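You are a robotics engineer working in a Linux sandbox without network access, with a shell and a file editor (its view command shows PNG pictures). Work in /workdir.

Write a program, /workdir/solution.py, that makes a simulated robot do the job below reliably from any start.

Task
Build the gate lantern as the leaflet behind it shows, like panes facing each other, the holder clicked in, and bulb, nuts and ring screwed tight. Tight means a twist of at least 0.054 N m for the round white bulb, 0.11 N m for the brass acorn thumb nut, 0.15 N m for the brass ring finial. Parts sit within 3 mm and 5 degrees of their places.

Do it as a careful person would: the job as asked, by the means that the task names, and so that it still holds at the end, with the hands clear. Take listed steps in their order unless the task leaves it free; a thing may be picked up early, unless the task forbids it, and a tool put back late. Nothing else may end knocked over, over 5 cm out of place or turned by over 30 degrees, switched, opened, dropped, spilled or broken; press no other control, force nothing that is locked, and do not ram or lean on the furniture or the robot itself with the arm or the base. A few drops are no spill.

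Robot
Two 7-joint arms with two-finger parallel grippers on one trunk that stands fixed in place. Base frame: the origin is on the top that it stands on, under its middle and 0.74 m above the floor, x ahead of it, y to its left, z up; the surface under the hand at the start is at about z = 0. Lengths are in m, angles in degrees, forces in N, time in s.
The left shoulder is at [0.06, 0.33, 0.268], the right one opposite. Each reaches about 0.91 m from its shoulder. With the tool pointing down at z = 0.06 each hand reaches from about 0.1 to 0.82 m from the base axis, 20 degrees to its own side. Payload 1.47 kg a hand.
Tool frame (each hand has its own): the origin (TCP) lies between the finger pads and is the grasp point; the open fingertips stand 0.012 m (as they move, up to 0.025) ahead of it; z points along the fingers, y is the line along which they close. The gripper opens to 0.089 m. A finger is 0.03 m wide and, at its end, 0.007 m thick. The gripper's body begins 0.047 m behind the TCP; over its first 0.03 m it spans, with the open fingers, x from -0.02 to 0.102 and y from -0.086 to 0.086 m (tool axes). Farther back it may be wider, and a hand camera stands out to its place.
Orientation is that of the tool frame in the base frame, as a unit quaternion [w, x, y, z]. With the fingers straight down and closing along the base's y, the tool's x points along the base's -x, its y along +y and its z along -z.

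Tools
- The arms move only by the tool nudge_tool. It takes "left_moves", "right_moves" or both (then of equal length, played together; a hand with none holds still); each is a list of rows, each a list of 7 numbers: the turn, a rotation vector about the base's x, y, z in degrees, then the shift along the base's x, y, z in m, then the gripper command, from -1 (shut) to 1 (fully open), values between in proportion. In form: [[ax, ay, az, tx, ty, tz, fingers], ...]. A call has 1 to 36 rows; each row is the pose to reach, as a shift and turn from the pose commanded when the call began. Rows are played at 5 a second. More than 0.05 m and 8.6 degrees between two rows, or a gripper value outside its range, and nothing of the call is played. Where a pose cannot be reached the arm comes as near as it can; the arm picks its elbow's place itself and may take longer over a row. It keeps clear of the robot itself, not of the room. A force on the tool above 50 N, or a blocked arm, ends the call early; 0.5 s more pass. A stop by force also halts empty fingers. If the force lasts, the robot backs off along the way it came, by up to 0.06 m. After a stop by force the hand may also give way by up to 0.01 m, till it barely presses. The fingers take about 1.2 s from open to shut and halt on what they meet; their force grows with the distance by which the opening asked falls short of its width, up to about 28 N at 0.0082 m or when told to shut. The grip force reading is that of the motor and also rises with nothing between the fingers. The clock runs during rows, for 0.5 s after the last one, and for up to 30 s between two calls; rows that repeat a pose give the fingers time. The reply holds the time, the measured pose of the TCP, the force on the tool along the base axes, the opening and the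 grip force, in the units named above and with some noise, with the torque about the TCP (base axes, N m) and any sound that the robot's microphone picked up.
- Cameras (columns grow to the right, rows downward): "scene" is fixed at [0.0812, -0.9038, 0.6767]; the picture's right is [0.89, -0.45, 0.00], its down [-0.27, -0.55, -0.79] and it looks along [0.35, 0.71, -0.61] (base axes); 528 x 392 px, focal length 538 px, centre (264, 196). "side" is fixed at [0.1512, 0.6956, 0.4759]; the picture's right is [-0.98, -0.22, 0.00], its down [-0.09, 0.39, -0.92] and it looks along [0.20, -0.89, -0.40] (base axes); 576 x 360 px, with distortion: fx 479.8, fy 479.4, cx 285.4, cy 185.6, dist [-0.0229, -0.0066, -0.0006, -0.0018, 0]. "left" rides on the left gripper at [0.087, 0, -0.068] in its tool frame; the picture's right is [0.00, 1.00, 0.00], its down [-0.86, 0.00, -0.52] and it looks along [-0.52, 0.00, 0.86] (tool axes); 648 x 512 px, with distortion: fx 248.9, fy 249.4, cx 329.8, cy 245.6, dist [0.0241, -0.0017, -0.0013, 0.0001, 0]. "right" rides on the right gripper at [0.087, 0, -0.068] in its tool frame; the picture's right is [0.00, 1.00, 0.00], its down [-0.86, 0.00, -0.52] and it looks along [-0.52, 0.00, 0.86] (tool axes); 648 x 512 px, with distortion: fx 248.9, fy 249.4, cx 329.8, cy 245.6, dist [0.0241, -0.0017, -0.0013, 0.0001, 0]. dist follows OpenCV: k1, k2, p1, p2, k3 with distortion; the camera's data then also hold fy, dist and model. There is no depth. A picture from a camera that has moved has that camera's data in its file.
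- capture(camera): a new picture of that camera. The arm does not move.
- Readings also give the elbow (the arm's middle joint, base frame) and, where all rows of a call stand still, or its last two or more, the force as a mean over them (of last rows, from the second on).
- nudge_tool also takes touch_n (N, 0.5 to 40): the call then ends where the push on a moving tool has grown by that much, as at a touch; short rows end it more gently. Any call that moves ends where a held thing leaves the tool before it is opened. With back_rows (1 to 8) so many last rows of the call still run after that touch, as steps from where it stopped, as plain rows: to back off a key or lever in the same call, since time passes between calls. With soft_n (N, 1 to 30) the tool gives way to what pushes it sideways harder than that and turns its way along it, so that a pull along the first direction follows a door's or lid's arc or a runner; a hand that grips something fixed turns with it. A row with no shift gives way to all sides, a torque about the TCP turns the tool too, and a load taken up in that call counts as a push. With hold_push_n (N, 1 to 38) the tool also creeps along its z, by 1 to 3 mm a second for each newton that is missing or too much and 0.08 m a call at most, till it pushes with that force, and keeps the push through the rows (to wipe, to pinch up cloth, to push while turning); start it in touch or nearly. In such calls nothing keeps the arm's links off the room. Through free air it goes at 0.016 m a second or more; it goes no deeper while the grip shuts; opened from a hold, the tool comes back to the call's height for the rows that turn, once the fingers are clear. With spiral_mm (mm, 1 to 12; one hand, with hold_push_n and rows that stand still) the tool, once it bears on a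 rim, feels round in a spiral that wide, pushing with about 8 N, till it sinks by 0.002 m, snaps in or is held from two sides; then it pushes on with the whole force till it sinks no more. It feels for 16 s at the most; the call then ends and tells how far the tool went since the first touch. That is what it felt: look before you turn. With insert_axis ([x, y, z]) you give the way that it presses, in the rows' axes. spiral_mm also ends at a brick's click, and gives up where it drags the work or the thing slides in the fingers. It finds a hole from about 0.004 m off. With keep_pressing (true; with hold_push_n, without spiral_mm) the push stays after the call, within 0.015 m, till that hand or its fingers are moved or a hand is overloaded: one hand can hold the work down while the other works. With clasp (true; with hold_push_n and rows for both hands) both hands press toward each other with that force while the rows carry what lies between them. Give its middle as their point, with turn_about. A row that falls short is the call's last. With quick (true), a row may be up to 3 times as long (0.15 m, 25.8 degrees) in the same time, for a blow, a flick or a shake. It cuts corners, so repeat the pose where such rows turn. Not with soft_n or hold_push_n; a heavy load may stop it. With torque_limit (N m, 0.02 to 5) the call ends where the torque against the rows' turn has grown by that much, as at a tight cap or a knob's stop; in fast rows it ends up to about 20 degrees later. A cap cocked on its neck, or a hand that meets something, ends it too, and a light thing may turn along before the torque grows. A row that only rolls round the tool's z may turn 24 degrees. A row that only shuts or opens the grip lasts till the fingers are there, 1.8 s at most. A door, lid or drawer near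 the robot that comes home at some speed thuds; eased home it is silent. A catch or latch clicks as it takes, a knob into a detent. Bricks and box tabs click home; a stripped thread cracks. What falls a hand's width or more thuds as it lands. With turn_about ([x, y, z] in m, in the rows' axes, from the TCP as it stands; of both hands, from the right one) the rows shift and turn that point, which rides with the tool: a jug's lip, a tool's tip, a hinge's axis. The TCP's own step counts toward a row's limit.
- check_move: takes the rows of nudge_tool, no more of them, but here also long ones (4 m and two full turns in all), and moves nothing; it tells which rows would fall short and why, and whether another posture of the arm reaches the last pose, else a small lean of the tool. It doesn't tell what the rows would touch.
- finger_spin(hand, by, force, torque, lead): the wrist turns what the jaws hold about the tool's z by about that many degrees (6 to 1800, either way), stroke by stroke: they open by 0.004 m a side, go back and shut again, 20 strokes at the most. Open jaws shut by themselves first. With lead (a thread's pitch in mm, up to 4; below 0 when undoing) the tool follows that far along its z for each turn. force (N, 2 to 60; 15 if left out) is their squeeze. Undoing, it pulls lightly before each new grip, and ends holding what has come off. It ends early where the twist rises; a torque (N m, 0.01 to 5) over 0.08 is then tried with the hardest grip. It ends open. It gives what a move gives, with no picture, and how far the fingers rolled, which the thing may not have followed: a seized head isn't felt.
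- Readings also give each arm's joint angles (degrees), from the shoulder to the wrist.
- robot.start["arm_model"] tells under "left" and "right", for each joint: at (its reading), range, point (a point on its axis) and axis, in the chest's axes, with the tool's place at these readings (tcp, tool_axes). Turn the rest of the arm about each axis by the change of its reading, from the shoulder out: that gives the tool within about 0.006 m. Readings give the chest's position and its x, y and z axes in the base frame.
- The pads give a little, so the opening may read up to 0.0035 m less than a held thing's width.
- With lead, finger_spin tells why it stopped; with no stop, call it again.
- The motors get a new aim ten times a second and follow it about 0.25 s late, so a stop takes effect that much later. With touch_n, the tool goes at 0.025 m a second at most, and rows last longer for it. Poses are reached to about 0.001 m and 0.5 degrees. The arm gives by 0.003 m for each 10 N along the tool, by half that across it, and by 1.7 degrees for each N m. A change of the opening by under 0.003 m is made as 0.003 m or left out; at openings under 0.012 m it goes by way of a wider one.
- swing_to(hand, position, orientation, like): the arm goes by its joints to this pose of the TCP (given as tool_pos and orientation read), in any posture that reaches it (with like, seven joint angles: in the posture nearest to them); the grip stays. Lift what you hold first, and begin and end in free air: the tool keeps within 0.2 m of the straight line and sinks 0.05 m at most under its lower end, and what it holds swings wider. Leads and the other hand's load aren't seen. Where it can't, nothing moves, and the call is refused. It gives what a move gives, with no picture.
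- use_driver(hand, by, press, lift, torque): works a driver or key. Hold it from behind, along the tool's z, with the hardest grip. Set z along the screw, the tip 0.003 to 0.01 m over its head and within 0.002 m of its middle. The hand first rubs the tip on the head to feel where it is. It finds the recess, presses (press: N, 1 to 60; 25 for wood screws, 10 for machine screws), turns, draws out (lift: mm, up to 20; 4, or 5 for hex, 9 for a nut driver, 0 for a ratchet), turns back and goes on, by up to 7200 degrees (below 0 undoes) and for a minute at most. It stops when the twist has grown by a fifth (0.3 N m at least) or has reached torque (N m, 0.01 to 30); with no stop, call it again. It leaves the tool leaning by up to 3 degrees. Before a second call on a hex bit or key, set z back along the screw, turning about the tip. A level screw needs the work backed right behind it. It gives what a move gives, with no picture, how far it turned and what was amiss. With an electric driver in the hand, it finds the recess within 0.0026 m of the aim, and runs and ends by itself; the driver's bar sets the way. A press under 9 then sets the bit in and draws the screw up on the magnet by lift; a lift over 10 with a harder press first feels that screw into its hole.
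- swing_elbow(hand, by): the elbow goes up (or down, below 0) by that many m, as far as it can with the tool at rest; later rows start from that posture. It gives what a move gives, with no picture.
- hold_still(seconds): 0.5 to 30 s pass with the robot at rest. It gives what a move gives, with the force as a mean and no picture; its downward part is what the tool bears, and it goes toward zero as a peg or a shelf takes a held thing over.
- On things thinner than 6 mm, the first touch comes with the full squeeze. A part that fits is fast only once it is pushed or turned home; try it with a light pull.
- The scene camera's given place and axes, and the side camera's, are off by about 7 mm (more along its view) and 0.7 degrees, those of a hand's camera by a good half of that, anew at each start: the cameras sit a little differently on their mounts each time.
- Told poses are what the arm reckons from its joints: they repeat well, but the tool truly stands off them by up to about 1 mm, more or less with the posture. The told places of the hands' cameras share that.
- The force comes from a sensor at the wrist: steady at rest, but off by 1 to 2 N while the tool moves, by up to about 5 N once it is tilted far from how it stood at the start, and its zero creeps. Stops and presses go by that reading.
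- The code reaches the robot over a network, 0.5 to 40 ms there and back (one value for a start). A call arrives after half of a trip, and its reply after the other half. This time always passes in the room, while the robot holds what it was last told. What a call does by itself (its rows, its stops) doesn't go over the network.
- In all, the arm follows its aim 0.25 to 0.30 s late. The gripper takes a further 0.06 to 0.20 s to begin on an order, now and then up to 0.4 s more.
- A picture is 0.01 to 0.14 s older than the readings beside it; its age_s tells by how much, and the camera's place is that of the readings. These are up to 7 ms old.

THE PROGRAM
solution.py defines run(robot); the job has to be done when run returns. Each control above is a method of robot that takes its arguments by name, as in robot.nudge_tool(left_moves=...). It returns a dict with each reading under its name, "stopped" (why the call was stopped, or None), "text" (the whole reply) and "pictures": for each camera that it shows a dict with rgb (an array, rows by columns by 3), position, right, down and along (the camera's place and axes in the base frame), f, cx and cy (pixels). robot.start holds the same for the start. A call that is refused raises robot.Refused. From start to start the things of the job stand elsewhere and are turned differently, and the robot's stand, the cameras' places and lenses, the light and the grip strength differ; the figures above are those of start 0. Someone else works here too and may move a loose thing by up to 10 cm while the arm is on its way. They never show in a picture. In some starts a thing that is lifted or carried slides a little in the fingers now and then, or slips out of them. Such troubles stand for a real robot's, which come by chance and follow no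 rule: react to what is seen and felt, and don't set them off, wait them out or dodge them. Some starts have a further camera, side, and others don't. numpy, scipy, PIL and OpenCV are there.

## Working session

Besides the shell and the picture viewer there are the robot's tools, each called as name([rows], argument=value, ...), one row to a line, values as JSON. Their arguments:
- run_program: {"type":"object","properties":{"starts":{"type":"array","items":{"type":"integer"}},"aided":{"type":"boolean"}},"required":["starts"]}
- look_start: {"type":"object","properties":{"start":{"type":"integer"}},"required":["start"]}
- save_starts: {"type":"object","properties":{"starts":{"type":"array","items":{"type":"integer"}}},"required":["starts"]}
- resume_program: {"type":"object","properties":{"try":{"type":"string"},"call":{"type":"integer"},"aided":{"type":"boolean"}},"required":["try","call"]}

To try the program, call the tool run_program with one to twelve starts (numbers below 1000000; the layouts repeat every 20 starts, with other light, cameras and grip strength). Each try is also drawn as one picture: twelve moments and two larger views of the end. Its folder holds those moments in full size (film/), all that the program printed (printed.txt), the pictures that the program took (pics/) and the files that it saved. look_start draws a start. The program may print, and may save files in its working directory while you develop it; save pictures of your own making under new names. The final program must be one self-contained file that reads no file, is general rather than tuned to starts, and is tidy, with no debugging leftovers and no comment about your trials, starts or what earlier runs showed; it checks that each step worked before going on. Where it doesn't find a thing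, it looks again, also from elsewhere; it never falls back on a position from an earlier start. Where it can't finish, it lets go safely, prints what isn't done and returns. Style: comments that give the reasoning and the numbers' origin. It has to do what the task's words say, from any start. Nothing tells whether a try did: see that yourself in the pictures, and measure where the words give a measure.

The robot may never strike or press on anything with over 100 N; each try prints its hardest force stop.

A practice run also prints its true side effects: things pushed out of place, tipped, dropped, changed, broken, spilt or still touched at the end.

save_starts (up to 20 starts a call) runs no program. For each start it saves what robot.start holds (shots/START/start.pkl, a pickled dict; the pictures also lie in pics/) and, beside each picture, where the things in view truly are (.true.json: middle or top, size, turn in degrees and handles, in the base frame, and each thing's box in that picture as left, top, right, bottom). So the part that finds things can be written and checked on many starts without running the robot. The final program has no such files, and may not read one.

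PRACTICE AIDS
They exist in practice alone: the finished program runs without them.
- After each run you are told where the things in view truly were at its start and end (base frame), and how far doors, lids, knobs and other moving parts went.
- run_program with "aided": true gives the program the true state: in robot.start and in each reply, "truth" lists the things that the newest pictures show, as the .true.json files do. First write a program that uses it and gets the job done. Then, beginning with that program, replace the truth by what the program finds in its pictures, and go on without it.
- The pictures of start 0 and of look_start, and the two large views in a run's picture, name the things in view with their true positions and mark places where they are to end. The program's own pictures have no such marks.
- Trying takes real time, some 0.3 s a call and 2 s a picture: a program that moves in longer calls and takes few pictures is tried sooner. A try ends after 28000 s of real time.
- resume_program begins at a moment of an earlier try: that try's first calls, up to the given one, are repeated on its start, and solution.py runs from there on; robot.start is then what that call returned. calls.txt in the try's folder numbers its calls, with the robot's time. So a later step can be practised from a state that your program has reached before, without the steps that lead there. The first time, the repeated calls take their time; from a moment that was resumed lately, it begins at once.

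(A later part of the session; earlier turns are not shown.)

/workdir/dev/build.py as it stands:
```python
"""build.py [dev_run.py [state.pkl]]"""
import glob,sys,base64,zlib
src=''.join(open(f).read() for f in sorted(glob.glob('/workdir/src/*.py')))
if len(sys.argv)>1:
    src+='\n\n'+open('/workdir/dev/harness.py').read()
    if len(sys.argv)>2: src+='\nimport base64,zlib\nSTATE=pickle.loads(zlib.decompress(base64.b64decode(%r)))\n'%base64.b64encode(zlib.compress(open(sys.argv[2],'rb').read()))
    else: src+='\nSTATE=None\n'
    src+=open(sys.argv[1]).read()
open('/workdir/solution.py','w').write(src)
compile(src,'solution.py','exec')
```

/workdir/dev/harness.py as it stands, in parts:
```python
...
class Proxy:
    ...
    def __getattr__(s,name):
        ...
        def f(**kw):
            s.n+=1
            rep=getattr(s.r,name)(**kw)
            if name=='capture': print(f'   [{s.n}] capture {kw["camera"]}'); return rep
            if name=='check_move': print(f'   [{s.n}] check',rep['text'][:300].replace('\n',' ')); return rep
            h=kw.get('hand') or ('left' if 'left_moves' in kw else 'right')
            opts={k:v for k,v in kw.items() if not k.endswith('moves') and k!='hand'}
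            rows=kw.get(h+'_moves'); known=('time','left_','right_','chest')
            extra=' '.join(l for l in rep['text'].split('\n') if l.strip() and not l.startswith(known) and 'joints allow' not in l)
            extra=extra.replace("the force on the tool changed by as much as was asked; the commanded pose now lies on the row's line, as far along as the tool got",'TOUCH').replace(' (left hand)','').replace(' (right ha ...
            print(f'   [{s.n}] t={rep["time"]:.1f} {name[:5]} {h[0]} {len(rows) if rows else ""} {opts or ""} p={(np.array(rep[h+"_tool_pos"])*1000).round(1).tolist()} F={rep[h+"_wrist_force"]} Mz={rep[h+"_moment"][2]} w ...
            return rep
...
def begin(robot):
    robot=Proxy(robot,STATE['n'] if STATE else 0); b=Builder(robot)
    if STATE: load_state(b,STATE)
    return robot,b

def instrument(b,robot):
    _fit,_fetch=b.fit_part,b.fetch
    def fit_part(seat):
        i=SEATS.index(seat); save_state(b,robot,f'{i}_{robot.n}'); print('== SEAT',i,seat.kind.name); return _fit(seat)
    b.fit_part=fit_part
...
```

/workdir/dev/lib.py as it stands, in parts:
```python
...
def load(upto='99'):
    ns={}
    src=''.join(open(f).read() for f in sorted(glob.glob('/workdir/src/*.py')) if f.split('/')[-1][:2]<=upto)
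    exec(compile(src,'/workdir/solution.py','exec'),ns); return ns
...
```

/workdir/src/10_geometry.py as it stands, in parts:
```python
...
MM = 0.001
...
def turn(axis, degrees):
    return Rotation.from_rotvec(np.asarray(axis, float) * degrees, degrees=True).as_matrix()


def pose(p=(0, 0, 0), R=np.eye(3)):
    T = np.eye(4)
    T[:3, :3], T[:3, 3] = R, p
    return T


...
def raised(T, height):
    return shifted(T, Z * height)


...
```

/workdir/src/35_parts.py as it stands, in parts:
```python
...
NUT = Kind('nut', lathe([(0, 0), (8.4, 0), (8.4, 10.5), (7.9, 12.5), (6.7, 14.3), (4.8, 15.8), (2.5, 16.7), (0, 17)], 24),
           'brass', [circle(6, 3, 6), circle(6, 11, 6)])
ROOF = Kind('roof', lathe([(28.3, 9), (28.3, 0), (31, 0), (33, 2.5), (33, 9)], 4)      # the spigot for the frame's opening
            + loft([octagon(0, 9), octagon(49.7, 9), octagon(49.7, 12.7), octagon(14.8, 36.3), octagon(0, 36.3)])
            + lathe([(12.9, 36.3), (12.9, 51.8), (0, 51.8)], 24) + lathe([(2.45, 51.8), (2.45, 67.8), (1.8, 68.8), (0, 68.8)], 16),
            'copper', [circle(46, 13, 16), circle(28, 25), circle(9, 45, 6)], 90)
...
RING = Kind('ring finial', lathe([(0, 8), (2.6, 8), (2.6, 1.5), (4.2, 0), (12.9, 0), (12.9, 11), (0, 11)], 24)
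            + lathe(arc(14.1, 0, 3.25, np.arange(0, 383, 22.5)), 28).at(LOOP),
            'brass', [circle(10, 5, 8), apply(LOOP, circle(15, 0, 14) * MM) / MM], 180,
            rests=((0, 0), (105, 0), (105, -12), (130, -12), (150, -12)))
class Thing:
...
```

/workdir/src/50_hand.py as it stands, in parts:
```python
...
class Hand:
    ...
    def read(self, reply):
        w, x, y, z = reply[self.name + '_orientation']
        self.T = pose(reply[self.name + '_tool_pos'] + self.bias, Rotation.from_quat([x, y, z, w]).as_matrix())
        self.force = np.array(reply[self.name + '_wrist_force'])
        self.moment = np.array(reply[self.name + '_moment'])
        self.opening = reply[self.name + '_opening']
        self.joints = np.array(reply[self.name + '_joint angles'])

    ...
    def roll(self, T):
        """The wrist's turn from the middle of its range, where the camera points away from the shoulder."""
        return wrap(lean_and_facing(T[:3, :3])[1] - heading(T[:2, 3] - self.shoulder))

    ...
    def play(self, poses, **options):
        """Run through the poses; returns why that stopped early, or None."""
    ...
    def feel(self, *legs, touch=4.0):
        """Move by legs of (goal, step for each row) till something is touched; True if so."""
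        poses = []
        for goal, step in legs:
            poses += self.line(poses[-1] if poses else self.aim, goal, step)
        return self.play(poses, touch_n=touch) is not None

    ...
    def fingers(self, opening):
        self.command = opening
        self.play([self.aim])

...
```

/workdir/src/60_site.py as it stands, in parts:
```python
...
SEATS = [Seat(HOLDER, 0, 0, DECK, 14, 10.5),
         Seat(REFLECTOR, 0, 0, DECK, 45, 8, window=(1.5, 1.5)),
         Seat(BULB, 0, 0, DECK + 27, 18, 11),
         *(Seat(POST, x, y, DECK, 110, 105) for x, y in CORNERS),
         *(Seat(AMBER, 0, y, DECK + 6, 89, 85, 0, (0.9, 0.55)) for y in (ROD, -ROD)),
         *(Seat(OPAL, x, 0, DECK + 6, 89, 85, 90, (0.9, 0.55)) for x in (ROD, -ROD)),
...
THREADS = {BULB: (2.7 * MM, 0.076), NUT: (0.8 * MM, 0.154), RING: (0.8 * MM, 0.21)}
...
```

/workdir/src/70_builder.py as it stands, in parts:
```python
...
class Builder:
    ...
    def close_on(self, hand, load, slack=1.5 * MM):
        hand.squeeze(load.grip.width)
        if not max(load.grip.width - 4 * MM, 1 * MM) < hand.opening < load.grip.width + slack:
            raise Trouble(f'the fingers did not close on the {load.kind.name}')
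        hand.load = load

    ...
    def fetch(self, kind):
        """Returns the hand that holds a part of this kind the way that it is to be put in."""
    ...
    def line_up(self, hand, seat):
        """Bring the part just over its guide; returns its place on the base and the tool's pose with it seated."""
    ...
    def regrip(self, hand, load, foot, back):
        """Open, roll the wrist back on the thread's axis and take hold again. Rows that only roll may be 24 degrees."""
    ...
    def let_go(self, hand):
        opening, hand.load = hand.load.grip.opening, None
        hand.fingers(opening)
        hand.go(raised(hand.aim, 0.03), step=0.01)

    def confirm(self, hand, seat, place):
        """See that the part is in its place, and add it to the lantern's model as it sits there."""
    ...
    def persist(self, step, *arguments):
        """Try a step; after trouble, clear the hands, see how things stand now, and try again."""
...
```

```bash
cd /workdir; sed -n '/STATE 16_466/,$p' runs/023_start9/printed.txt | grep -E "peck|short|load|seen|grip|STATE|Trouble|lantern" | cut -c1-200; ls runs/023_start9/film runs/023_start9/pics | head -80
```

```text
STATE 16_466 at call 466
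  grip right 6.0 3.0 -15 12 [ 0.   0.  63.8] [ 0.  0. -1.] [1. 0. 0.]
  seen [-0.1  0.9 -0. ] [ 0.  0. -0.] 0.67
  grip right 6.0 3.0 -15 12 [ 0.   0.  63.8] [-0.  0. -1.] [1. 0. 0.]
  load [0.23 0.27 0.15] [-0.1  -0.19  0.07] 0.63
  lantern [349.33 -54.93  11.68] [-0.02 -0.   -0.72] 0.68
  peck [0.7 0. ] short 3.3 entry 9.0
  short 3.2 [-0.1  0.8 -0.8] [-0.05 -0.01  0.01] [0.2 0.3 3.2]
Trouble: the roof does not go home.
STATE 16_504 at call 504
  grip right 6.0 3.0 -15 12 [ 0.   0.  63.8] [ 0. -0. -1.] [-0. -1.  0.]
  seen [ 0.4  0.1 -0. ] [ 0.   0.  -0.4] 0.66
  grip right 6.0 3.0 -15 12 [ 0.   0.  63.8] [ 0. -0. -1.] [-0. -1.  0.]
  load [ 0.42  0.06 -0.28] [0.08 0.14 0.46] 0.63
  lantern [349.12 -55.23  11.65] [-0.02 -0.01 -0.64] 0.68
  peck [ 0.5 -0.1] short 3.4 entry 9.0
  short 3.2 [-0.2  0.7 -0.3] [0.01 0.02 0.02] [0.1 0.1 3.2]
Trouble: the roof does not go home.
STATE 16_543 at call 543
  grip right 6.0 3.0 -14 12 [ 0.   0.  63.8] [ 0. -0. -1.] [-0. -1.  0.]
  seen [-0.  -0.2  0. ] [ 0.   0.  -0.7] 0.66
  grip right 6.0 3.0 -15 12 [ 0.   0.  63.8] [ 0. -0. -1.] [-0. -1.  0.]
  load [-0.03  0.22  0.46] [-0.01  0.13  0.08] 0.63
  lantern [349.62 -55.48  11.68] [-0.02 -0.01 -0.68] 0.69
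  peck [-0.  -0.3] short 2.8 entry 9.0
  short 2.6 [0.3 0.6 0.5] [-0.09  0.01  0.02] [0.3 0.3 2.6]
Trouble: the roof does not go home.
STATE 16_582 at call 582
  grip right 6.0 3.0 -14 12 [ 0.   0.  63.8] [ 0. -0. -1.] [-0. -1.  0.]
  seen [ 0.2 -0.2 -0. ] [ 0.   0.  -0.7] 0.65
  grip right 6.0 3.0 -15 12 [ 0.   0.  63.8] [-0.  0. -1.] [-0. -1.  0.]
  load [ 0.15  0.2  -0.26] [-0.11 -0.1   0.03] 0.62
  lantern [349.47 -55.    11.7 ] [-0.02 -0.02 -0.63] 0.68
  peck [ 1.1 -0. ] short 4.0 entry 9.0
  peck [-0.1 -0.2] short 4.5 entry 9.0
  peck [-1.6  0.2] short 6.7 entry 9.0
  peck [-0.   0.5] short 4.5 entry 9.0
  peck [1.7 0.2] short 3.9 entry 9.0
  short 3.9 [ 0.   0.5 -1.2] [-0.1   0.01  0.  ] [-0.   0.2  3.9]
Trouble: the roof does not go home.
STATE 16_629 at call 629
  grip right 6.0 3.0 -14 12 [ 0.   0.  63.8] [ 0. -0. -1.] [-0. -1.  0.]
  seen [ 0.1 -0.2 -0. ] [ 0.   0.  -0.7] 0.66
  grip right 6.0 3.0 -15 12 [ 0.   0.  63.8] [ 0. -0. -1.] [-0. -1.  0.]
  load [ 0.57  0.08 -0.21] [ 0.03  0.27 -0.02] 0.65
  lantern [349.08 -55.16  11.58] [-0.01 -0.02 -0.63] 0.71
  peck [ 0.2 -0.1] short 8.1 entry 9.0
  peck [-1.  -0.3] short 7.3 entry 9.0
  peck [1.1 0.6] short 7.3 entry 9.0
  peck [-0.9  0.4] short 5.3 entry 9.0
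  peck [0.9 0.1] short 7.4 entry 9.0
  peck [ 2.9 -0.2] short 8.0 entry 9.0
  peck [-2.3 -0.5] short 9.7 entry 9.0
  peck [ 0.3 -1.4] short 9.3 entry 9.0
  peck [-0.3  1.1] short 8.5 entry 9.0
  peck [-3.3  1.6] short 8.9 entry 9.0
  peck [1.9 1.3] short 8.0 entry 9.0
  peck [ 2.2 -1.4] short 8.7 entry 9.0
  peck [-2.2 -2.1] short 9.6 entry 9.0
  peck [-0.2  1.7] short 8.2 entry 9.0
  peck [-3.3  0.4] short 8.8 entry 9.0
  peck [-0.8 -2.7] short 9.8 entry 9.0
  peck [2.5 2.6] short 9.0 entry 9.0
  peck [-0.9  2. ] short 8.4 entry 9.0
  peck [ 1.9 -2. ] short 8.9 entry 9.0
  peck [2.8 0.5] short 8.5 entry 9.0
Trouble: the roof found no way in.
    raise Trouble('five attempts at one step failed')
<run_path>.Trouble: five attempts at one step failed
runs/023_start9/film:
00_759s.png
01_799s.png
02_890s.png
03_941s.png
04_992s.png
05_1050s.png
06_1169s.png
07_1231s.png
08_1298s.png
09_1368s.png
10_1517s.png
11_1534s.png

runs/023_start9/pics:
418_right.json
418_right.png
420_right.json
420_right.png
426_right.json
426_right.png
457_right.json
457_right.png
461_right.json
461_right.png
465_right.json
465_right.png
469_right.json
469_right.png
473_right.json
473_right.png
477_right.json
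477_right.png
481_right.json
481_right.png
483_right.json
483_right.png
486_right.json
486_right.png
492_right.json
492_right.png
524_right.json
524_right.png
527_right.json
527_right.png
533_right.json
533_right.png
544_right.json
544_right.png
546_right.json
546_right.png
548_right.json
548_right.png
550_right.json
550_right.png
552_right.json
552_right.png
555_left.json
555_left.png
557_left.json
557_left.png
559_left.json
559_left.png
561_left.json
561_left.png
564_left.json
564_left.png
567_right.json
567_right.png
573_right.json
573_right.png
584_right.json
584_right.png
586_right.json
586_right.png
588_right.json
588_right.png
590_right.json
590_right.png
592_right.json
```

```bash
cd /workdir; ls shots shots/9; python3 -c "
import json,glob
for f in glob.glob('shots/9/pics/*scene.true.json')+glob.glob('shots/9/*scene.true.json'):
    d=json.load(open(f))
    print(type(d))
    for t in (d if isinstance(d,list) else d.get('things',d)): print(t)
"
```

```text
shots:
0
1
10
11
12
13
14
15
16
17
18
19
2
3
4
5
6
7
8
9

shots/9:
pics
start.pkl
<class 'dict'>
{'name': 'silver cone reflector', 'centre': [0.347, 0.06, 0.032], 'size': [0.059, 0.059, 0.04], 'yaw': -76.0, 'tilt': 0, 'foot_top_z': [0.012, 0.052], 'box': [233, 154, 258, 180]}
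{'name': 'grooved corner post', 'centre': [0.255, 0.155, 0.06], 'size': [0.018, 0.018, 0.095], 'yaw': -90.0, 'tilt': 0, 'foot_top_z': [0.012, 0.107], 'box': [186, 122, 200, 161]}
{'name': 'amber pane', 'centre': [0.255, 0.245, 0.056], 'size': [0.079, 0.003, 0.088], 'yaw': -90.0, 'tilt': 0, 'foot_top_z': [0.012, 0.1], 'box': [177, 100, 189, 146]}
{'name': 'grooved corner post', 'centre': [0.325, 0.155, 0.06], 'size': [0.018, 0.018, 0.095], 'yaw': -90.0, 'tilt': 0, 'foot_top_z': [0.012, 0.107], 'box': [216, 116, 228, 154]}
{'name': 'opal pane', 'centre': [0.325, 0.245, 0.056], 'size': [0.079, 0.003, 0.088], 'yaw': -90.0, 'tilt': 0, 'foot_top_z': [0.012, 0.1], 'box': [204, 95, 217, 141]}
{'name': 'grooved corner post', 'centre': [0.395, 0.155, 0.06], 'size': [0.018, 0.018, 0.095], 'yaw': -90.0, 'tilt': 0, 'foot_top_z': [0.012, 0.107], 'box': [244, 110, 255, 148]}
{'name': 'amber pane', 'centre': [0.395, 0.245, 0.056], 'size': [0.079, 0.003, 0.088], 'yaw': -90.0, 'tilt': 0, 'foot_top_z': [0.012, 0.1], 'box': [231, 90, 243, 135]}
{'name': 'grooved corner post', 'centre': [0.465, 0.155, 0.06], 'size': [0.018, 0.018, 0.095], 'yaw': -90.0, 'tilt': 0, 'foot_top_z': [0.012, 0.107], 'box': [271, 104, 282, 141]}
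{'name': 'opal pane', 'centre': [0.465, 0.245, 0.056], 'size': [0.079, 0.003, 0.088], 'yaw': -90.0, 'tilt': 0, 'foot_top_z': [0.012, 0.1], 'box': [256, 85, 269, 129]}
{'name': 'square top frame', 'centre': [0.345, -0.22, 0.031], 'size': [0.118, 0.118, 0.006], 'yaw': -90.0, 'tilt': 0, 'foot_top_z': [0.028, 0.034], 'box': [255, 221, 339, 284]}
{'name': 'copper lantern roof', 'centre': [0.47, -0.22, 0.047], 'size': [0.1, 0.1, 0.069], 'yaw': -90.0, 'tilt': 0, 'foot_top_z': [0.012, 0.081], 'box': [325, 214, 383, 259]}
{'name': 'black rain disc', 'centre': [0.34, -0.345, 0.027], 'size': [0.048, 0.048, 0.01], 'yaw': -90.0, 'tilt': 0, 'foot_top_z': [0.022, 0.032], 'box': [310, 292, 339, 318]}
{'name': 'ivory lamp holder', 'centre': [0.255, 0.07, 0.035], 'size': [0.026, 0.026, 0.045], 'yaw': -90.0, 'tilt': 0, 'foot_top_z': [0.012, 0.057], 'box': [198, 160, 211, 183]}
{'name': 'round white bulb', 'centre': [0.415, 0.075, 0.049], 'size': [0.041, 0.041, 0.074], 'yaw': -90.0, 'tilt': 0, 'foot_top_z': [0.012, 0.086], 'box': [261, 134, 277, 159]}
{'name': 'brass acorn thumb nut', 'centre': [0.245, -0.18, 0.021], 'size': [0.017, 0.017, 0.017], 'yaw': -90.0, 'tilt': 0, 'foot_top_z': [0.012, 0.029], 'box': [234, 250, 243, 261]}
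{'name': 'brass acorn thumb nut', 'centre': [0.245, -0.235, 0.021], 'size': [0.017, 0.017, 0.017], 'yaw': -90.0, 'tilt': 0, 'foot_top_z': [0.012, 0.029], 'box': [244, 271, 254, 283]}
```

View /workdir/runs/023_start9/film.png

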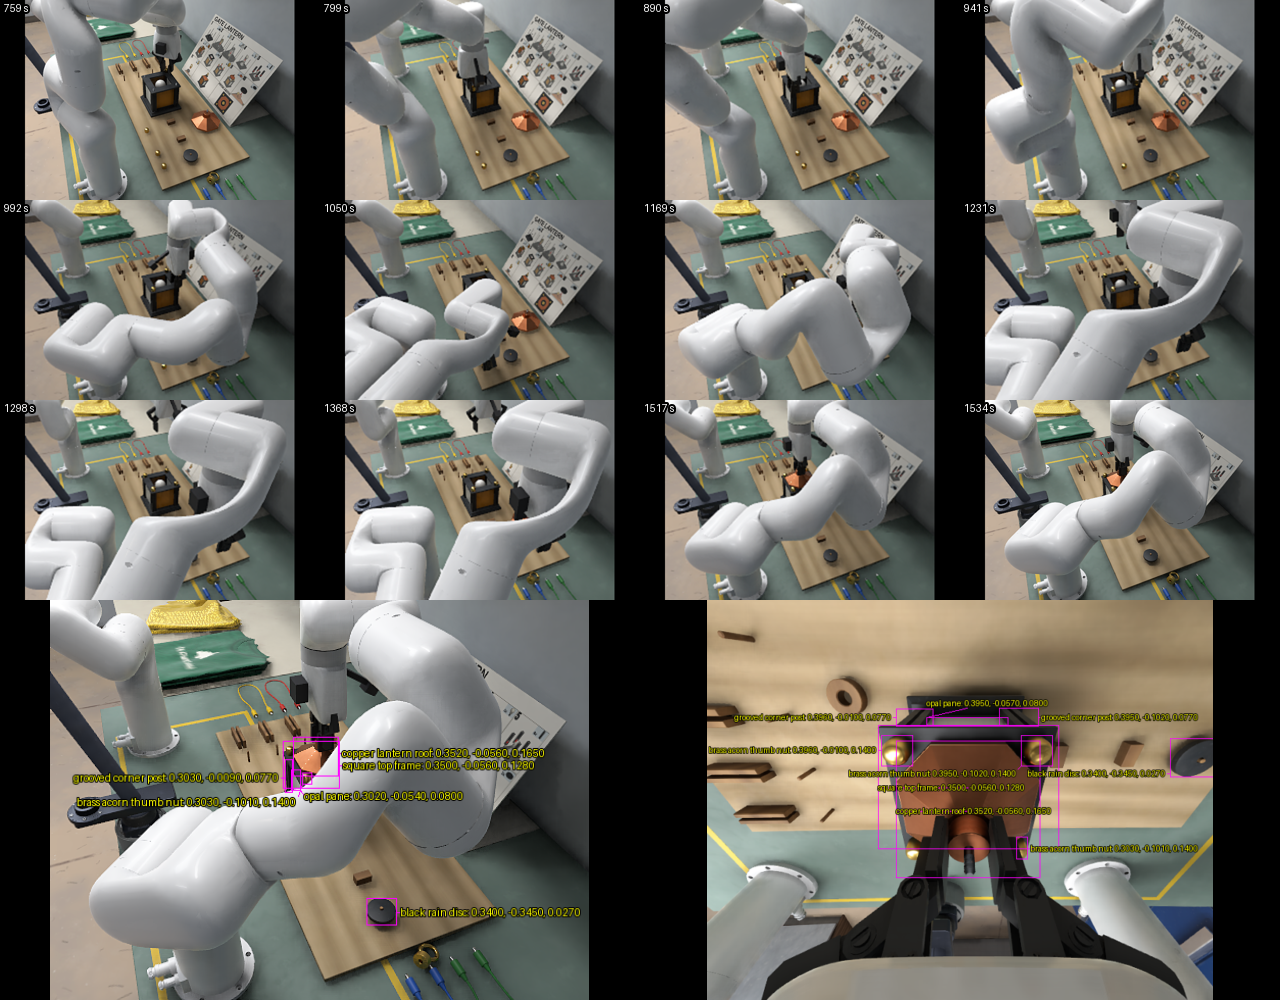

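```bash
cd /workdir; tail -40 runs/023_start9/printed.txt | cut -c1-250; ls runs/023_start9/pics | tail -30 | tr '\n' ' '
```

```text
  peck [1.9 1.3] short 8.0 entry 9.0
   [661] t=1508.3 nudge r 3  p=[351.0, -53.7, 195.7] F=[0.3, 0.5, -1.5] Mz=0.0 w=26.0/19.8 
   [662] t=1509.9 nudge r 11 {'touch_n': 3} p=[351.3, -53.8, 194.2] F=[0.2, 0.5, -1.3] Mz=0.0 w=26.0/20.5 stopped in row 5: TOUCH
  peck [ 2.2 -1.4] short 8.7 entry 9.0
   [663] t=1511.2 nudge r 3  p=[346.8, -53.1, 196.8] F=[0.3, 0.4, -1.4] Mz=0.01 w=26.0/20.7 
   [664] t=1512.8 nudge r 11 {'touch_n': 3} p=[346.9, -53.0, 195.1] F=[0.1, 0.5, -1.3] Mz=0.0 w=26.0/20.3 stopped in row 5: TOUCH
  peck [-2.2 -2.1] short 9.6 entry 9.0
   [665] t=1514.0 nudge r 3  p=[348.0, -57.5, 197.3] F=[0.1, 0.5, -1.5] Mz=-0.01 w=26.0/20.7 
   [666] t=1516.1 nudge r 12 {'touch_n': 3} p=[348.8, -56.8, 193.7] F=[0.5, 0.6, -0.2] Mz=0.0 w=26.0/21.0 stopped in row 8: TOUCH
  peck [-0.2  1.7] short 8.2 entry 9.0
   [667] t=1517.2 nudge r 3  p=[345.2, -55.5, 196.4] F=[0.2, 0.4, -1.5] Mz=0.0 w=26.0/19.9 
   [668] t=1519.0 nudge r 11 {'touch_n': 3} p=[345.7, -55.5, 194.3] F=[0.2, 0.7, -1.4] Mz=0.01 w=26.0/20.5 stopped in row 6: TOUCH
  peck [-3.3  0.4] short 8.8 entry 9.0
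   [669] t=1520.1 nudge r 3  p=[348.1, -52.8, 197.1] F=[0.1, 0.4, -1.7] Mz=0.01 w=26.0/19.9 
   [670] t=1521.6 nudge r 11 {'touch_n': 3} p=[348.3, -52.4, 195.3] F=[0.1, 0.4, -1.3] Mz=0.0 w=26.0/20.9 stopped in row 5: TOUCH
  peck [-0.8 -2.7] short 9.8 entry 9.0
   [671] t=1522.8 nudge r 3  p=[351.8, -58.0, 198.3] F=[0.1, 0.4, -1.2] Mz=0.0 w=26.0/20.1 
   [672] t=1524.9 nudge r 12 {'touch_n': 3} p=[351.5, -57.8, 194.5] F=[0.2, 0.6, -1.5] Mz=0.0 w=26.0/20.2 stopped in row 8: TOUCH
  peck [2.5 2.6] short 9.0 entry 9.0
   [673] t=1526.1 nudge r 3  p=[347.9, -57.2, 197.5] F=[0.1, 0.4, -1.5] Mz=0.01 w=26.0/20.9 
   [674] t=1528.0 nudge r 12 {'touch_n': 3} p=[348.1, -57.1, 193.9] F=[0.6, 1.1, -0.4] Mz=-0.01 w=26.0/20.1 stopped in row 7: TOUCH
  peck [-0.9  2. ] short 8.4 entry 9.0
   [675] t=1529.2 nudge r 3  p=[351.2, -53.1, 196.6] F=[0.2, 0.6, -1.2] Mz=0.0 w=26.0/20.8 
   [676] t=1530.7 nudge r 11 {'touch_n': 3} p=[351.0, -53.2, 194.4] F=[0.4, 0.2, -1.4] Mz=0.0 w=26.0/20.4 stopped in row 5: TOUCH
  peck [ 1.9 -2. ] short 8.9 entry 9.0
   [677] t=1531.8 nudge r 3  p=[352.3, -55.9, 197.9] F=[0.4, 0.3, -1.3] Mz=-0.01 w=26.0/20.6 
   [678] t=1533.6 nudge r 11 {'touch_n': 3} p=[351.8, -55.7, 194.0] F=[0.1, 0.5, -1.4] Mz=0.0 w=26.0/20.6 stopped in row 6: TOUCH
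  peck [2.8 0.5] short 8.5 entry 9.0
Trouble: the roof found no way in.
Traceback (most recent call last):
  File "solution.py", line 1485, in run
    for i in (15,16,17): b.persist(b.fit_part,SEATS[i])
                         ~~~~~~~~~^^^^^^^^^^^^^^^^^^^^^
  File "solution.py", line 1395, in persist
    raise Trouble('five attempts at one step failed')
<run_path>.Trouble: five attempts at one step failed
644_left.json 644_left.png 647_right.json 647_right.png 653_right.json 653_right.png 672_right.json 672_right.png 674_right.json 674_right.png 676_right.json 676_right.png 678_right.json 678_right.png 680_right.json 680_right.png 684_left.json 684_left.png 686_left.json 686_left.png 688_left.json 688_left.png 690_left.json 690_left.png 692_left.json 692_left.png 695_right.json 695_right.png 701_right.json 701_right.png 
```

```bash
cd /workdir; head -5 runs/023_start9/calls.txt; python3 - <<'E'
import re
s=open('dev/harness.py').read()
s=s.replace("""/{rep[h+"_grasp_force"]} {extra[:400]}')""","""/{rep[h+"_grasp_force"]} j={np.round(rep[h+"_joint angles"]).astype(int).tolist()} ez={rep[h+"_elbow"][2]:.2f} {extra[:400]}')""")
open('dev/harness.py','w').write(s)
E
cat > dev/r2.py <<'E'
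_run=run
def run(robot):
    robot,b=begin(robot); instrument(b,robot)
    def yaws(hand):
        r=robot.capture(camera=hand.name); print('TRUTH',[(t['name'][:12],t['centre'],t['yaw'],t['tilt']) for t in r.get('truth',[]) if t['centre'][2]>0.1 and ('nut' in t['name'] or 'ring' in t['name'] or 'roof' in t['name'] or 'disc' in t['name']or 'frame' in t['name'])])
    b.site.loose=[t for t in b.site.loose if t.kind is not ROOF]+[Thing(ROOF,pose([0.47,-0.22,0.012]))]
    _let=b.let_go
    def ladder(hand):
        load=hand.load
        if load.kind in THREADS:
            axis=pose(hand.p*[1,1,0]+Z*(hand.T@load.T)[2,3])
            for lim,step in LADDER:
                hand.load=None; hand.fingers(0.06); yaws(hand)
                back=60-hand.roll(hand.T); b.regrip(hand,load,axis,max(back-back%(load.kind.period or 1),0))
                r0=hand.roll(hand.T); stop=hand.play([hand.aim@pose(R=turn(Z,step*i)) for i in range(1,31)],torque_limit=lim); print('LADDER',lim,step,round(r0-hand.roll(hand.T),1),hand.moment,stop)
        _let(hand); hand.fingers(0.06); yaws(hand)
    THREADS[NUT]=(0.8*MM,0.06); LADDER=[(l,2) for l in (0.08,0.1,0.12,0.14,0.16,0.2)]
    b.let_go=ladder
    b.persist(b.fit_part,SEATS[13]); b.let_go=_let
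    seat=SEATS[16]
    hand=b.fetch(ROOF); place,goal=b.line_up(hand,seat)
    hand.feel((raised(goal,-3*MM),1*MM),touch=3); print('ROOF short',(hand.p-goal[:3,3])/MM); yaws(hand)
    for i in range(4):
        hand.play([raised(hand.aim,-1.5*MM)]*3); print('ROOF short',((hand.p-goal[:3,3])/MM).round(1),hand.force,hand.moment)
    yaws(hand)
    hand.play([hand.T]*2)
    load=hand.load; hand.load=None; hand.fingers(0.05); yaws(hand)
    b.close_on(hand,load); b.let_go(hand); b.confirm(hand,seat,place); yaws(hand)
    b.persist(b.fit_part,SEATS[17]); yaws(hand)
    THREADS[RING]=(0.8*MM,0.08); LADDER=[(l,2) for l in (0.11,0.14,0.17,0.2,0.25)]
    b.let_go=ladder
    b.persist(b.fit_part,SEATS[18])
E
python3 dev/build.py dev/r2.py runs/018_start9/state_14_done.pkl; ls runs/018_start9/*.pkl
```

```text
1 5.2 s nudge_tool
2 10.3 s nudge_tool
3 10.3 s capture
4 13.3 s nudge_tool
5 13.3 s capture
runs/018_start9/looks.pkl
runs/018_start9/state_12_done.pkl
runs/018_start9/state_14_done.pkl
runs/018_start9/state_14_over.pkl
runs/018_start9/state_16_done.pkl
runs/018_start9/state_16_over.pkl
runs/018_start9/state_17_done.pkl
runs/018_start9/state_17_over.pkl
```

resume_program(try="018_start9", call=364, aided=true)

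```text
start 9: the program crashed; ended at 1455 s after 305 calls; force stops 0; side effects: none; picture: runs/024_start9/film.png
truly, at the start (base frame, m): silver cone reflector middle [0.347, 0.06, 0.032], turned -76.0 degrees; grooved corner post middle [0.255, 0.155, 0.06], turned -90.0 degrees; amber pane middle [0.255, 0.245, 0.056], turned -90.0 degrees; grooved corner post middle [0.325, 0.155, 0.06], turned -90.0 degrees; opal pane middle [0.325, 0.245, 0.056], turned -90.0 degrees; grooved corner post middle [0.395, 0.155, 0.06], turned -90.0 degrees; amber pane middle [0.395, 0.245, 0.056], turned -90.0 degrees; grooved corner post middle [0.465, 0.155, 0.06], turned -90.0 degrees; opal pane middle [0.465, 0.245, 0.056], turned -90.0 degrees; square top frame middle [0.345, -0.22, 0.031], turned -90.0 degrees; copper lantern roof middle [0.47, -0.22, 0.047], turned -90.0 degrees; black rain disc middle [0.34, -0.345, 0.027], turned -90.0 degrees; ivory lamp holder middle [0.255, 0.07, 0.035], turned -90.0 degrees; round white bulb middle [0.415, 0.075, 0.049], turned -90.0 degrees; brass acorn thumb nut middle [0.245, -0.18, 0.021], turned -90.0 degrees; brass acorn thumb nut middle [0.245, -0.235, 0.021], turned -90.0 degrees
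truly, at the end (base frame, m): grooved corner post middle [0.298, -0.097, 0.077], turned 177.0 degrees; grooved corner post middle [0.302, -0.005, 0.077], turned 177.0 degrees; opal pane middle [0.299, -0.05, 0.08], turned -93.0 degrees; grooved corner post middle [0.39, -0.103, 0.077], turned -95.0 degrees; amber pane middle [0.343, -0.099, 0.08], turned -3.0 degrees; grooved corner post middle [0.394, -0.01, 0.077], turned 177.0 degrees; opal pane middle [0.392, -0.055, 0.08], turned -93.0 degrees; square top frame middle [0.347, -0.054, 0.128], turned -93.0 degrees; copper lantern roof middle [0.347, -0.054, 0.159], turned -93.0 degrees; black rain disc middle [0.347, -0.053, 0.182], turned -64.0 degrees; brass acorn thumb nut middle [0.298, -0.097, 0.14], turned 72.0 degrees; brass acorn thumb nut middle [0.395, -0.01, 0.14], turned 72.0 degrees; brass acorn thumb nut middle [0.39, -0.102, 0.14], turned 54.0 degrees; brass acorn thumb nut middle [0.245, -0.345, 0.021], turned -90.0 degrees; brass ring finial middle [0.349, -0.179, 0.051], turned -120.0 degrees; cast lantern base middle [0.346, -0.054, 0.076], turned -93.0 degrees
 -32, 82, 68] ez=0.52 
   [648] t=1425.5 nudge l 11  p=[299.8, 470.9, 300.1] F=[0.7, -0.4, 0.5] Mz=-0.02 w=88.9/0.1 j=[-110, 88, 140, 132, -50, 123, 35] ez=0.32 
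   [649] t=1426.6 nudge r 3  p=[399.9, -400.2, 260.9] F=[0.0, 0.3, 0.2] Mz=-0.01 w=88.9/0.0 j=[92, -89, -50, 128, -62, 120, 48] ez=0.31 
   [650] capture right
   [651] t=1429.6 nudge r 12  p=[250.2, -280.4, 260.0] F=[0.5, 0.4, 0.2] Mz=0.01 w=88.9/0.1 j=[111, -101, -34, 147, -43, 127, -1] ez=0.26 
   [652] capture right
   [653] t=1432.5 nudge r 12  p=[400.5, -220.4, 260.0] F=[0.5, 0.4, 0.3] Mz=-0.01 w=88.9/0.0 j=[110, -71, -57, 128, -53, 102, 68] ez=0.39 
   [654] capture right
   [655] t=1435.5 nudge r 12  p=[449.8, -120.4, 259.9] F=[0.2, 0.4, 0.0] Mz=0.0 w=88.9/0.1 j=[138, -76, -62, 112, -65, 110, -13] ez=0.36 
   [656] capture right
   [657] t=1438.5 nudge r 12  p=[399.4, -19.9, 259.7] F=[0.1, 0.5, 0.4] Mz=0.0 w=88.9/0.2 j=[146, -57, -72, 110, -53, 94, 83] ez=0.44 
   [658] capture right
   [659] t=1441.2 nudge r 11  p=[299.5, -470.2, 300.9] F=[0.0, 0.5, 0.1] Mz=-0.01 w=88.9/0.0 j=[83, -98, -35, 130, -53, 135, 45] ez=0.27 
   [660] t=1442.4 nudge l 3  p=[399.9, 400.9, 259.7] F=[0.7, -0.3, 0.1] Mz=-0.01 w=88.9/0.0 j=[-95, 80, 126, 129, -57, 111, 43] ez=0.35 
   [661] capture left
   [662] t=1445.6 nudge l 12  p=[250.1, 281.5, 261.0] F=[1.1, -0.4, 0.6] Mz=-0.02 w=88.9/0.0 j=[-84, 91, 145, 149, -40, 116, -13] ez=0.30 
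   [663] capture left
   [664] t=1448.6 nudge l 12  p=[400.2, 220.1, 261.3] F=[0.8, -0.4, 0.5] Mz=-0.03 w=88.9/0.0 j=[-85, 53, 124, 130, -41, 87, 56] ez=0.47 
   [665] capture left
   [666] t=1451.5 nudge l 12  p=[449.4, 120.9, 260.6] F=[0.8, -0.2, 0.5] Mz=-0.02 w=88.9/0.0 j=[-51, 60, 111, 114, -54, 95, -20] ez=0.43 
   [667] capture left
   [668] t=1454.5 nudge l 12  p=[399.7, 21.0, 260.8] F=[1.3, -0.2, 0.5] Mz=-0.02 w=88.9/0.0 j=[-44, 35, 103, 113, -34, 78, 70] ez=0.52 
   [669] capture left
STATE 18_669 at call 669
== SEAT 18 ring finial
Trouble: no ring finial is in sight.
Traceback (most recent call last):
  File "solution.py", line 1500, in run
    b.persist(b.fit_part,SEATS[18])
    ~~~~~~~~~^^^^^^^^^^^^^^^^^^^^^^
  File "solution.py", line 1395, in persist
    raise Trouble('five attempts at one step failed')
<run_path>.Trouble: five attempts at one step failed
```

```bash
cd /workdir; grep -E "LADDER|TRUTH|stroke|CONFIRM|Trouble|peck|ROOF|STATE|short|load|offered|seen|grip" runs/024_start9/printed.txt | cut -c1-330 | sed "s/'brass acorn '/N/g; s/'square top f'/F/g; s/'copper lante'/R/g"
```

```text
STATE 13_364 at call 364
  grip right 6.0 2.5 2 12 [ 0.   0.  27.5] [-0. -0. -1.] [0.97 0.26 0.  ]
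  seen [ 0.2 -1.   0. ] [-0. -0. -0.] 0.4
  grip right 6.0 2.5 3 12 [ 0.   0.  27.5] [-0. -0. -1.] [0.97 0.26 0.  ]
  load [-0.86  0.19 -0.16] [-0.02 -0.08  0.  ] 0.71
  peck [-1.2  0.4] short 7.2 entry 9.0
  peck [-0.2  0.1] short 7.0 entry 9.0
  peck [ 0.7 -0.4] short 8.0 entry 9.0
  peck [0.7 0.5] short 8.0 entry 9.0
  peck [-0.3 -0. ] short 5.1 entry 9.0
  stroke 288 4.2 5.1 [-0.07  0.07  0.02] False
  stroke 288 3.3 4.5 [-0.12  0.07  0.  ] False
  stroke 288 3.2 3.9 [-0.09  0.1   0.  ] False
  stroke 288 2.8 3.2 [-0.07  0.02  0.01] False
  stroke 288 2.6 2.6 [-0.16  0.01 -0.01] False
  stroke 288 1.9 1.9 [-0.09  0.08  0.  ] False
  stroke 288 0.9 1.3 [-0.08  0.08  0.  ] False
  stroke 146 0.7 0.6 [-0.08 -0.02 -0.01] True
TRUTH [(F, [0.35, -0.056, 0.128], -91.0, 0), (N, [0.303, -0.101, 0.14], 74.0, 0), (N, [0.396, -0.01, 0.14], 74.0, 0), (N, [0.395, -0.102, 0.14], 79.0, 0)]
LADDER 0.08 2 14.8 [-0.1   0.05 -0.06] stopped in row 8 (right hand): the torque grew by the amount asked; the commanded pose is now the measured one
TRUTH [(F, [0.35, -0.056, 0.128], -91.0, 0), (N, [0.303, -0.101, 0.14], 74.0, 0), (N, [0.396, -0.01, 0.14], 74.0, 0)]
LADDER 0.1 2 1.6 [-0.11  0.04 -0.07] stopped in row 3 (right hand): the torque grew by the amount asked; the commanded pose is now the measured one
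TRUTH [(F, [0.35, -0.056, 0.128], -91.0, 0), (N, [0.303, -0.101, 0.14], 74.0, 0), (N, [0.396, -0.01, 0.14], 74.0, 0)]
LADDER 0.12 2 7.3 [-0.12  0.03 -0.07] stopped in row 6 (right hand): the torque grew by the amount asked; the commanded pose is now the measured one
TRUTH [(F, [0.35, -0.056, 0.128], -91.0, 0), (N, [0.303, -0.101, 0.14], 74.0, 0), (N, [0.396, -0.01, 0.14], 74.0, 0)]
LADDER 0.14 2 23.0 [-0.06  0.04 -0.06] stopped in row 13 (right hand): the torque grew by the amount asked; the commanded pose is now the measured one
TRUTH [(F, [0.35, -0.056, 0.128], -91.0, 0), (N, [0.303, -0.101, 0.14], 74.0, 0), (N, [0.396, -0.01, 0.14], 74.0, 0)]
LADDER 0.16 2 59.8 [-0.14  0.01  0.08] None
TRUTH [(F, [0.35, -0.056, 0.128], -91.0, 0), (N, [0.303, -0.101, 0.14], 74.0, 0), (N, [0.396, -0.01, 0.14], 74.0, 0), (N, [0.395, -0.102, 0.14], 58.0, 0)]
LADDER 0.2 2 60.1 [-0.07  0.01  0.08] None
TRUTH [(F, [0.35, -0.056, 0.128], -91.0, 0), (N, [0.303, -0.101, 0.14], 74.0, 0), (N, [0.396, -0.01, 0.14], 74.0, 0), (N, [0.395, -0.102, 0.14], 56.0, 0)]
  CONFIRM nut [-0.2  0.3  0. ] 0.0 0.66
  grip right 6.0 3.0 -15 12 [ 0.   0.  63.8] [ 0.  0. -1.] [1. 0. 0.]
  seen [ 0.2  0.7 -0. ] [ 0.   0.  -0.1] 0.66
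  grip right 6.0 3.0 -15 12 [ 0.   0.  63.8] [-0.  0. -1.] [1. 0. 0.]
  load [0.33 0.12 0.23] [-0.04  0.02  0.08] 0.65
ROOF short [ 0.6565818  -0.15296327  7.97265954]
TRUTH [(F, [0.35, -0.056, 0.128], -91.0, 0), (R, [0.351, -0.056, 0.164], -91.0, 0), (N, [0.303, -0.101, 0.14], 74.0, 0), (N, [0.396, -0.01, 0.14], 74.0, 0), (N, [0.395, -0.102, 0.14], 56.0, 0)]
ROOF short [ 0.7 -0.1  6.2] [-0.8  0.7 -1.4] [-0.13  0.03 -0.03]
ROOF short [ 0.5 -0.3  4.6] [-0.4  0.6 -1.2] [-0.08  0.01  0.01]
ROOF short [ 0.4 -0.2  3.2] [-0.2  0.6 -1.1] [-0.12 -0.02  0.01]
ROOF short [0.5 0.  3. ] [0.  1.3 2.4] [-0.2   0.    0.01]
TRUTH [(F, [0.35, -0.056, 0.128], -91.0, 0), (R, [0.351, -0.056, 0.159], -91.0, 0), (N, [0.303, -0.101, 0.14], 74.0, 0), (N, [0.396, -0.01, 0.14], 74.0, 0), (N, [0.395, -0.102, 0.14], 56.0, 0)]
TRUTH [(F, [0.35, -0.056, 0.128], -91.0, 0), (R, [0.35, -0.056, 0.159], -91.0, 0), (N, [0.303, -0.101, 0.14], 74.0, 0), (N, [0.396, -0.01, 0.14], 74.0, 0), (N, [0.395, -0.102, 0.14], 56.0, 0)]
  CONFIRM roof [-0.2 -0.1  1.1] 0.4 0.59
TRUTH [(F, [0.35, -0.056, 0.128], -91.0, 0), (R, [0.35, -0.056, 0.159], -91.0, 0), (N, [0.303, -0.101, 0.14], 74.0, 0), (N, [0.396, -0.01, 0.14], 74.0, 0), (N, [0.395, -0.102, 0.14], 56.0, 0)]
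STATE 17_467 at call 467
  grip right 6.0 3.0 3 12 [ 0.   0.  24.4] [ 0.  0. -1.] [1. 0. 0.]
  seen [-0.7  0.2  0. ] [ 0.  0. -0.] 0.62
  grip right 6.0 3.0 3 12 [ 0.   0.  24.4] [-0.  0. -1.] [1. 0. 0.]
  load [ 0.15  0.09 -0.15] [ 0.01 -0.52  0.  ] 0.69
  peck [-0.4 -0.1] short 9.1 entry 17.0
  short 2.3 [-0.2  0.3  0.8] [-0.09 -0.02  0.01] [-0.1 -0.   2.3]
  short 2.3 [0.  0.2 0.8] [-0.08 -0.01  0.  ] [ 0.1 -0.1  2.3]
  CONFIRM rain disc [-0.1 -0.3  0.9] 0.0 0.6
TRUTH [(F, [0.35, -0.056, 0.128], -91.0, 0), (R, [0.35, -0.056, 0.159], -91.0, 0), ('black rain d', [0.35, -0.057, 0.182], -61.0, 0), (N, [0.303, -0.101, 0.14], 74.0, 0), (N, [0.396, -0.01, 0.14], 74.0, 0), (N, [0.395, -0.102, 0.14], 56.0, 0)]
STATE 18_484 at call 484
  grip right 6.0 3.0 51 12 [-20.9   5.9 -11.3] [ 0.1  -0.18 -0.98] [-0.23  0.07  0.97]
  seen [0.4 1.1 0.9] [ 3.7  0.6 -3.2] 0.6
  grip right 6.0 3.0 48 7 [-20.5   7.3  -7.9] [ 0.09 -0.18 -0.98] [-0.21  0.07  0.98]
  load [-0.54 -0.27  0.78] [ 0.25 -0.63 -0.87] 0.78
  offered [ 0.8 -0.8 -0.4] [-0.3 -2.5 -0.4] [0.55917497]
  load [0.2  0.01 0.04] [ 0.02  0.7  -0.08] 0.64
  peck [-0.2 -0.6] short 9.7 entry 7.0
  peck [0.2 0.6] short 9.5 entry 7.0
  peck [ 0.2 -0.2] short 9.8 entry 7.0
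  peck [-0.8  0.6] short 9.7 entry 7.0
  peck [ 0.6 -0.3] short 9.7 entry 7.0
  peck [1.  0.7] short 10.1 entry 7.0
  peck [-0.6 -0.4] short 9.7 entry 7.0
  peck [ 1.  -0.4] short 10.0 entry 7.0
  peck [-0.6 -0.4] short 9.7 entry 7.0
  peck [-1.6  0.3] short 9.8 entry 7.0
  peck [ 0.2 -0.6] short 9.7 entry 7.0
  peck [1.4 0.4] short 10.1 entry 7.0
  peck [-0.8 -0.8] short 9.6 entry 7.0
  peck [ 1.1 -0.1] short 9.9 entry 7.0
  peck [-0.9 -0.6] short 9.7 entry 7.0
  peck [ 0.7 -0.4] short 9.8 entry 7.0
  peck [ 1.7 -0.2] short 10.3 entry 7.0
  peck [-1.  -0.6] short 9.7 entry 7.0
  peck [-1.1  0.4] short 9.6 entry 7.0
  peck [-3.  -0.8] short 11.0 entry 7.0
Trouble: the ring finial found no way in.
TRUTH [(F, [0.35, -0.049, 0.132], -91.0, 4), (R, [0.35, -0.047, 0.163], -91.0, 4), ('black rain d', [0.35, -0.045, 0.185], -61.0, 4), (N, [0.303, -0.093, 0.146], 74.0, 4), (N, [0.396, -0.002, 0.14], 74.0, 4), (N, [0.395, -0.094, 0.146], 56.0, 4)]
LADDER 0.11 2 60.1 [ 0.03  0.13 -0.03] None
TRUTH [(F, [0.35, -0.056, 0.128], -91.0, 0), (R, [0.35, -0.057, 0.159], -91.0, 0), ('black rain d', [0.35, -0.056, 0.182], -61.0, 0), (N, [0.303, -0.101, 0.14], 74.0, 0), (N, [0.396, -0.01, 0.14], 74.0, 0), (N, [0.395, -0.102, 0.14], 56.0, 0)]
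LADDER 0.14 2 59.8 [-0.03  0.12 -0.02] None
TRUTH [(F, [0.35, -0.056, 0.128], -91.0, 0), (R, [0.35, -0.057, 0.159], -91.0, 0), ('black rain d', [0.35, -0.056, 0.182], -61.0, 0), (N, [0.303, -0.101, 0.14], 74.0, 0), (N, [0.396, -0.01, 0.14], 74.0, 0), (N, [0.395, -0.102, 0.14], 56.0, 0)]
LADDER 0.17 2 59.7 [-0.03  0.12 -0.03] None
TRUTH [(F, [0.35, -0.048, 0.132], -91.0, 4), (R, [0.35, -0.047, 0.163], -91.0, 4), ('black rain d', [0.35, -0.045, 0.186], -61.0, 4), (N, [0.303, -0.092, 0.146], 74.0, 4), (N, [0.396, -0.002, 0.14], 74.0, 4), (N, [0.395, -0.094, 0.146], 56.0, 4)]
LADDER 0.2 2 60.2 [-0.06  0.14 -0.03] None
TRUTH [(F, [0.347, -0.054, 0.128], -93.0, 0), (R, [0.347, -0.054, 0.159], -93.0, 0), ('black rain d', [0.347, -0.053, 0.182], -64.0, 0), (N, [0.298, -0.097, 0.14], 72.0, 0), (N, [0.395, -0.01, 0.14], 72.0, 0), (N, [0.39, -0.102, 0.14], 54.0, 0)]
LADDER 0.25 2 59.7 [ 0.01  0.14 -0.02] None
TRUTH [(F, [0.347, -0.054, 0.128], -93.0, 0), (R, [0.347, -0.054, 0.159], -93.0, 0), ('black rain d', [0.347, -0.053, 0.182], -64.0, 0), (N, [0.298, -0.097, 0.14], 72.0, 0), (N, [0.395, -0.01, 0.14], 72.0, 0), (N, [0.39, -0.102, 0.14], 54.0, 0)]
STATE 18_597 at call 597
Trouble: no ring finial is in sight.
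STATE 18_621 at call 621
Trouble: no ring finial is in sight.
STATE 18_645 at call 645
Trouble: no ring finial is in sight.
STATE 18_669 at call 669
Trouble: no ring finial is in sight.
    raise Trouble('five attempts at one step failed')
<run_path>.Trouble: five attempts at one step failed
```

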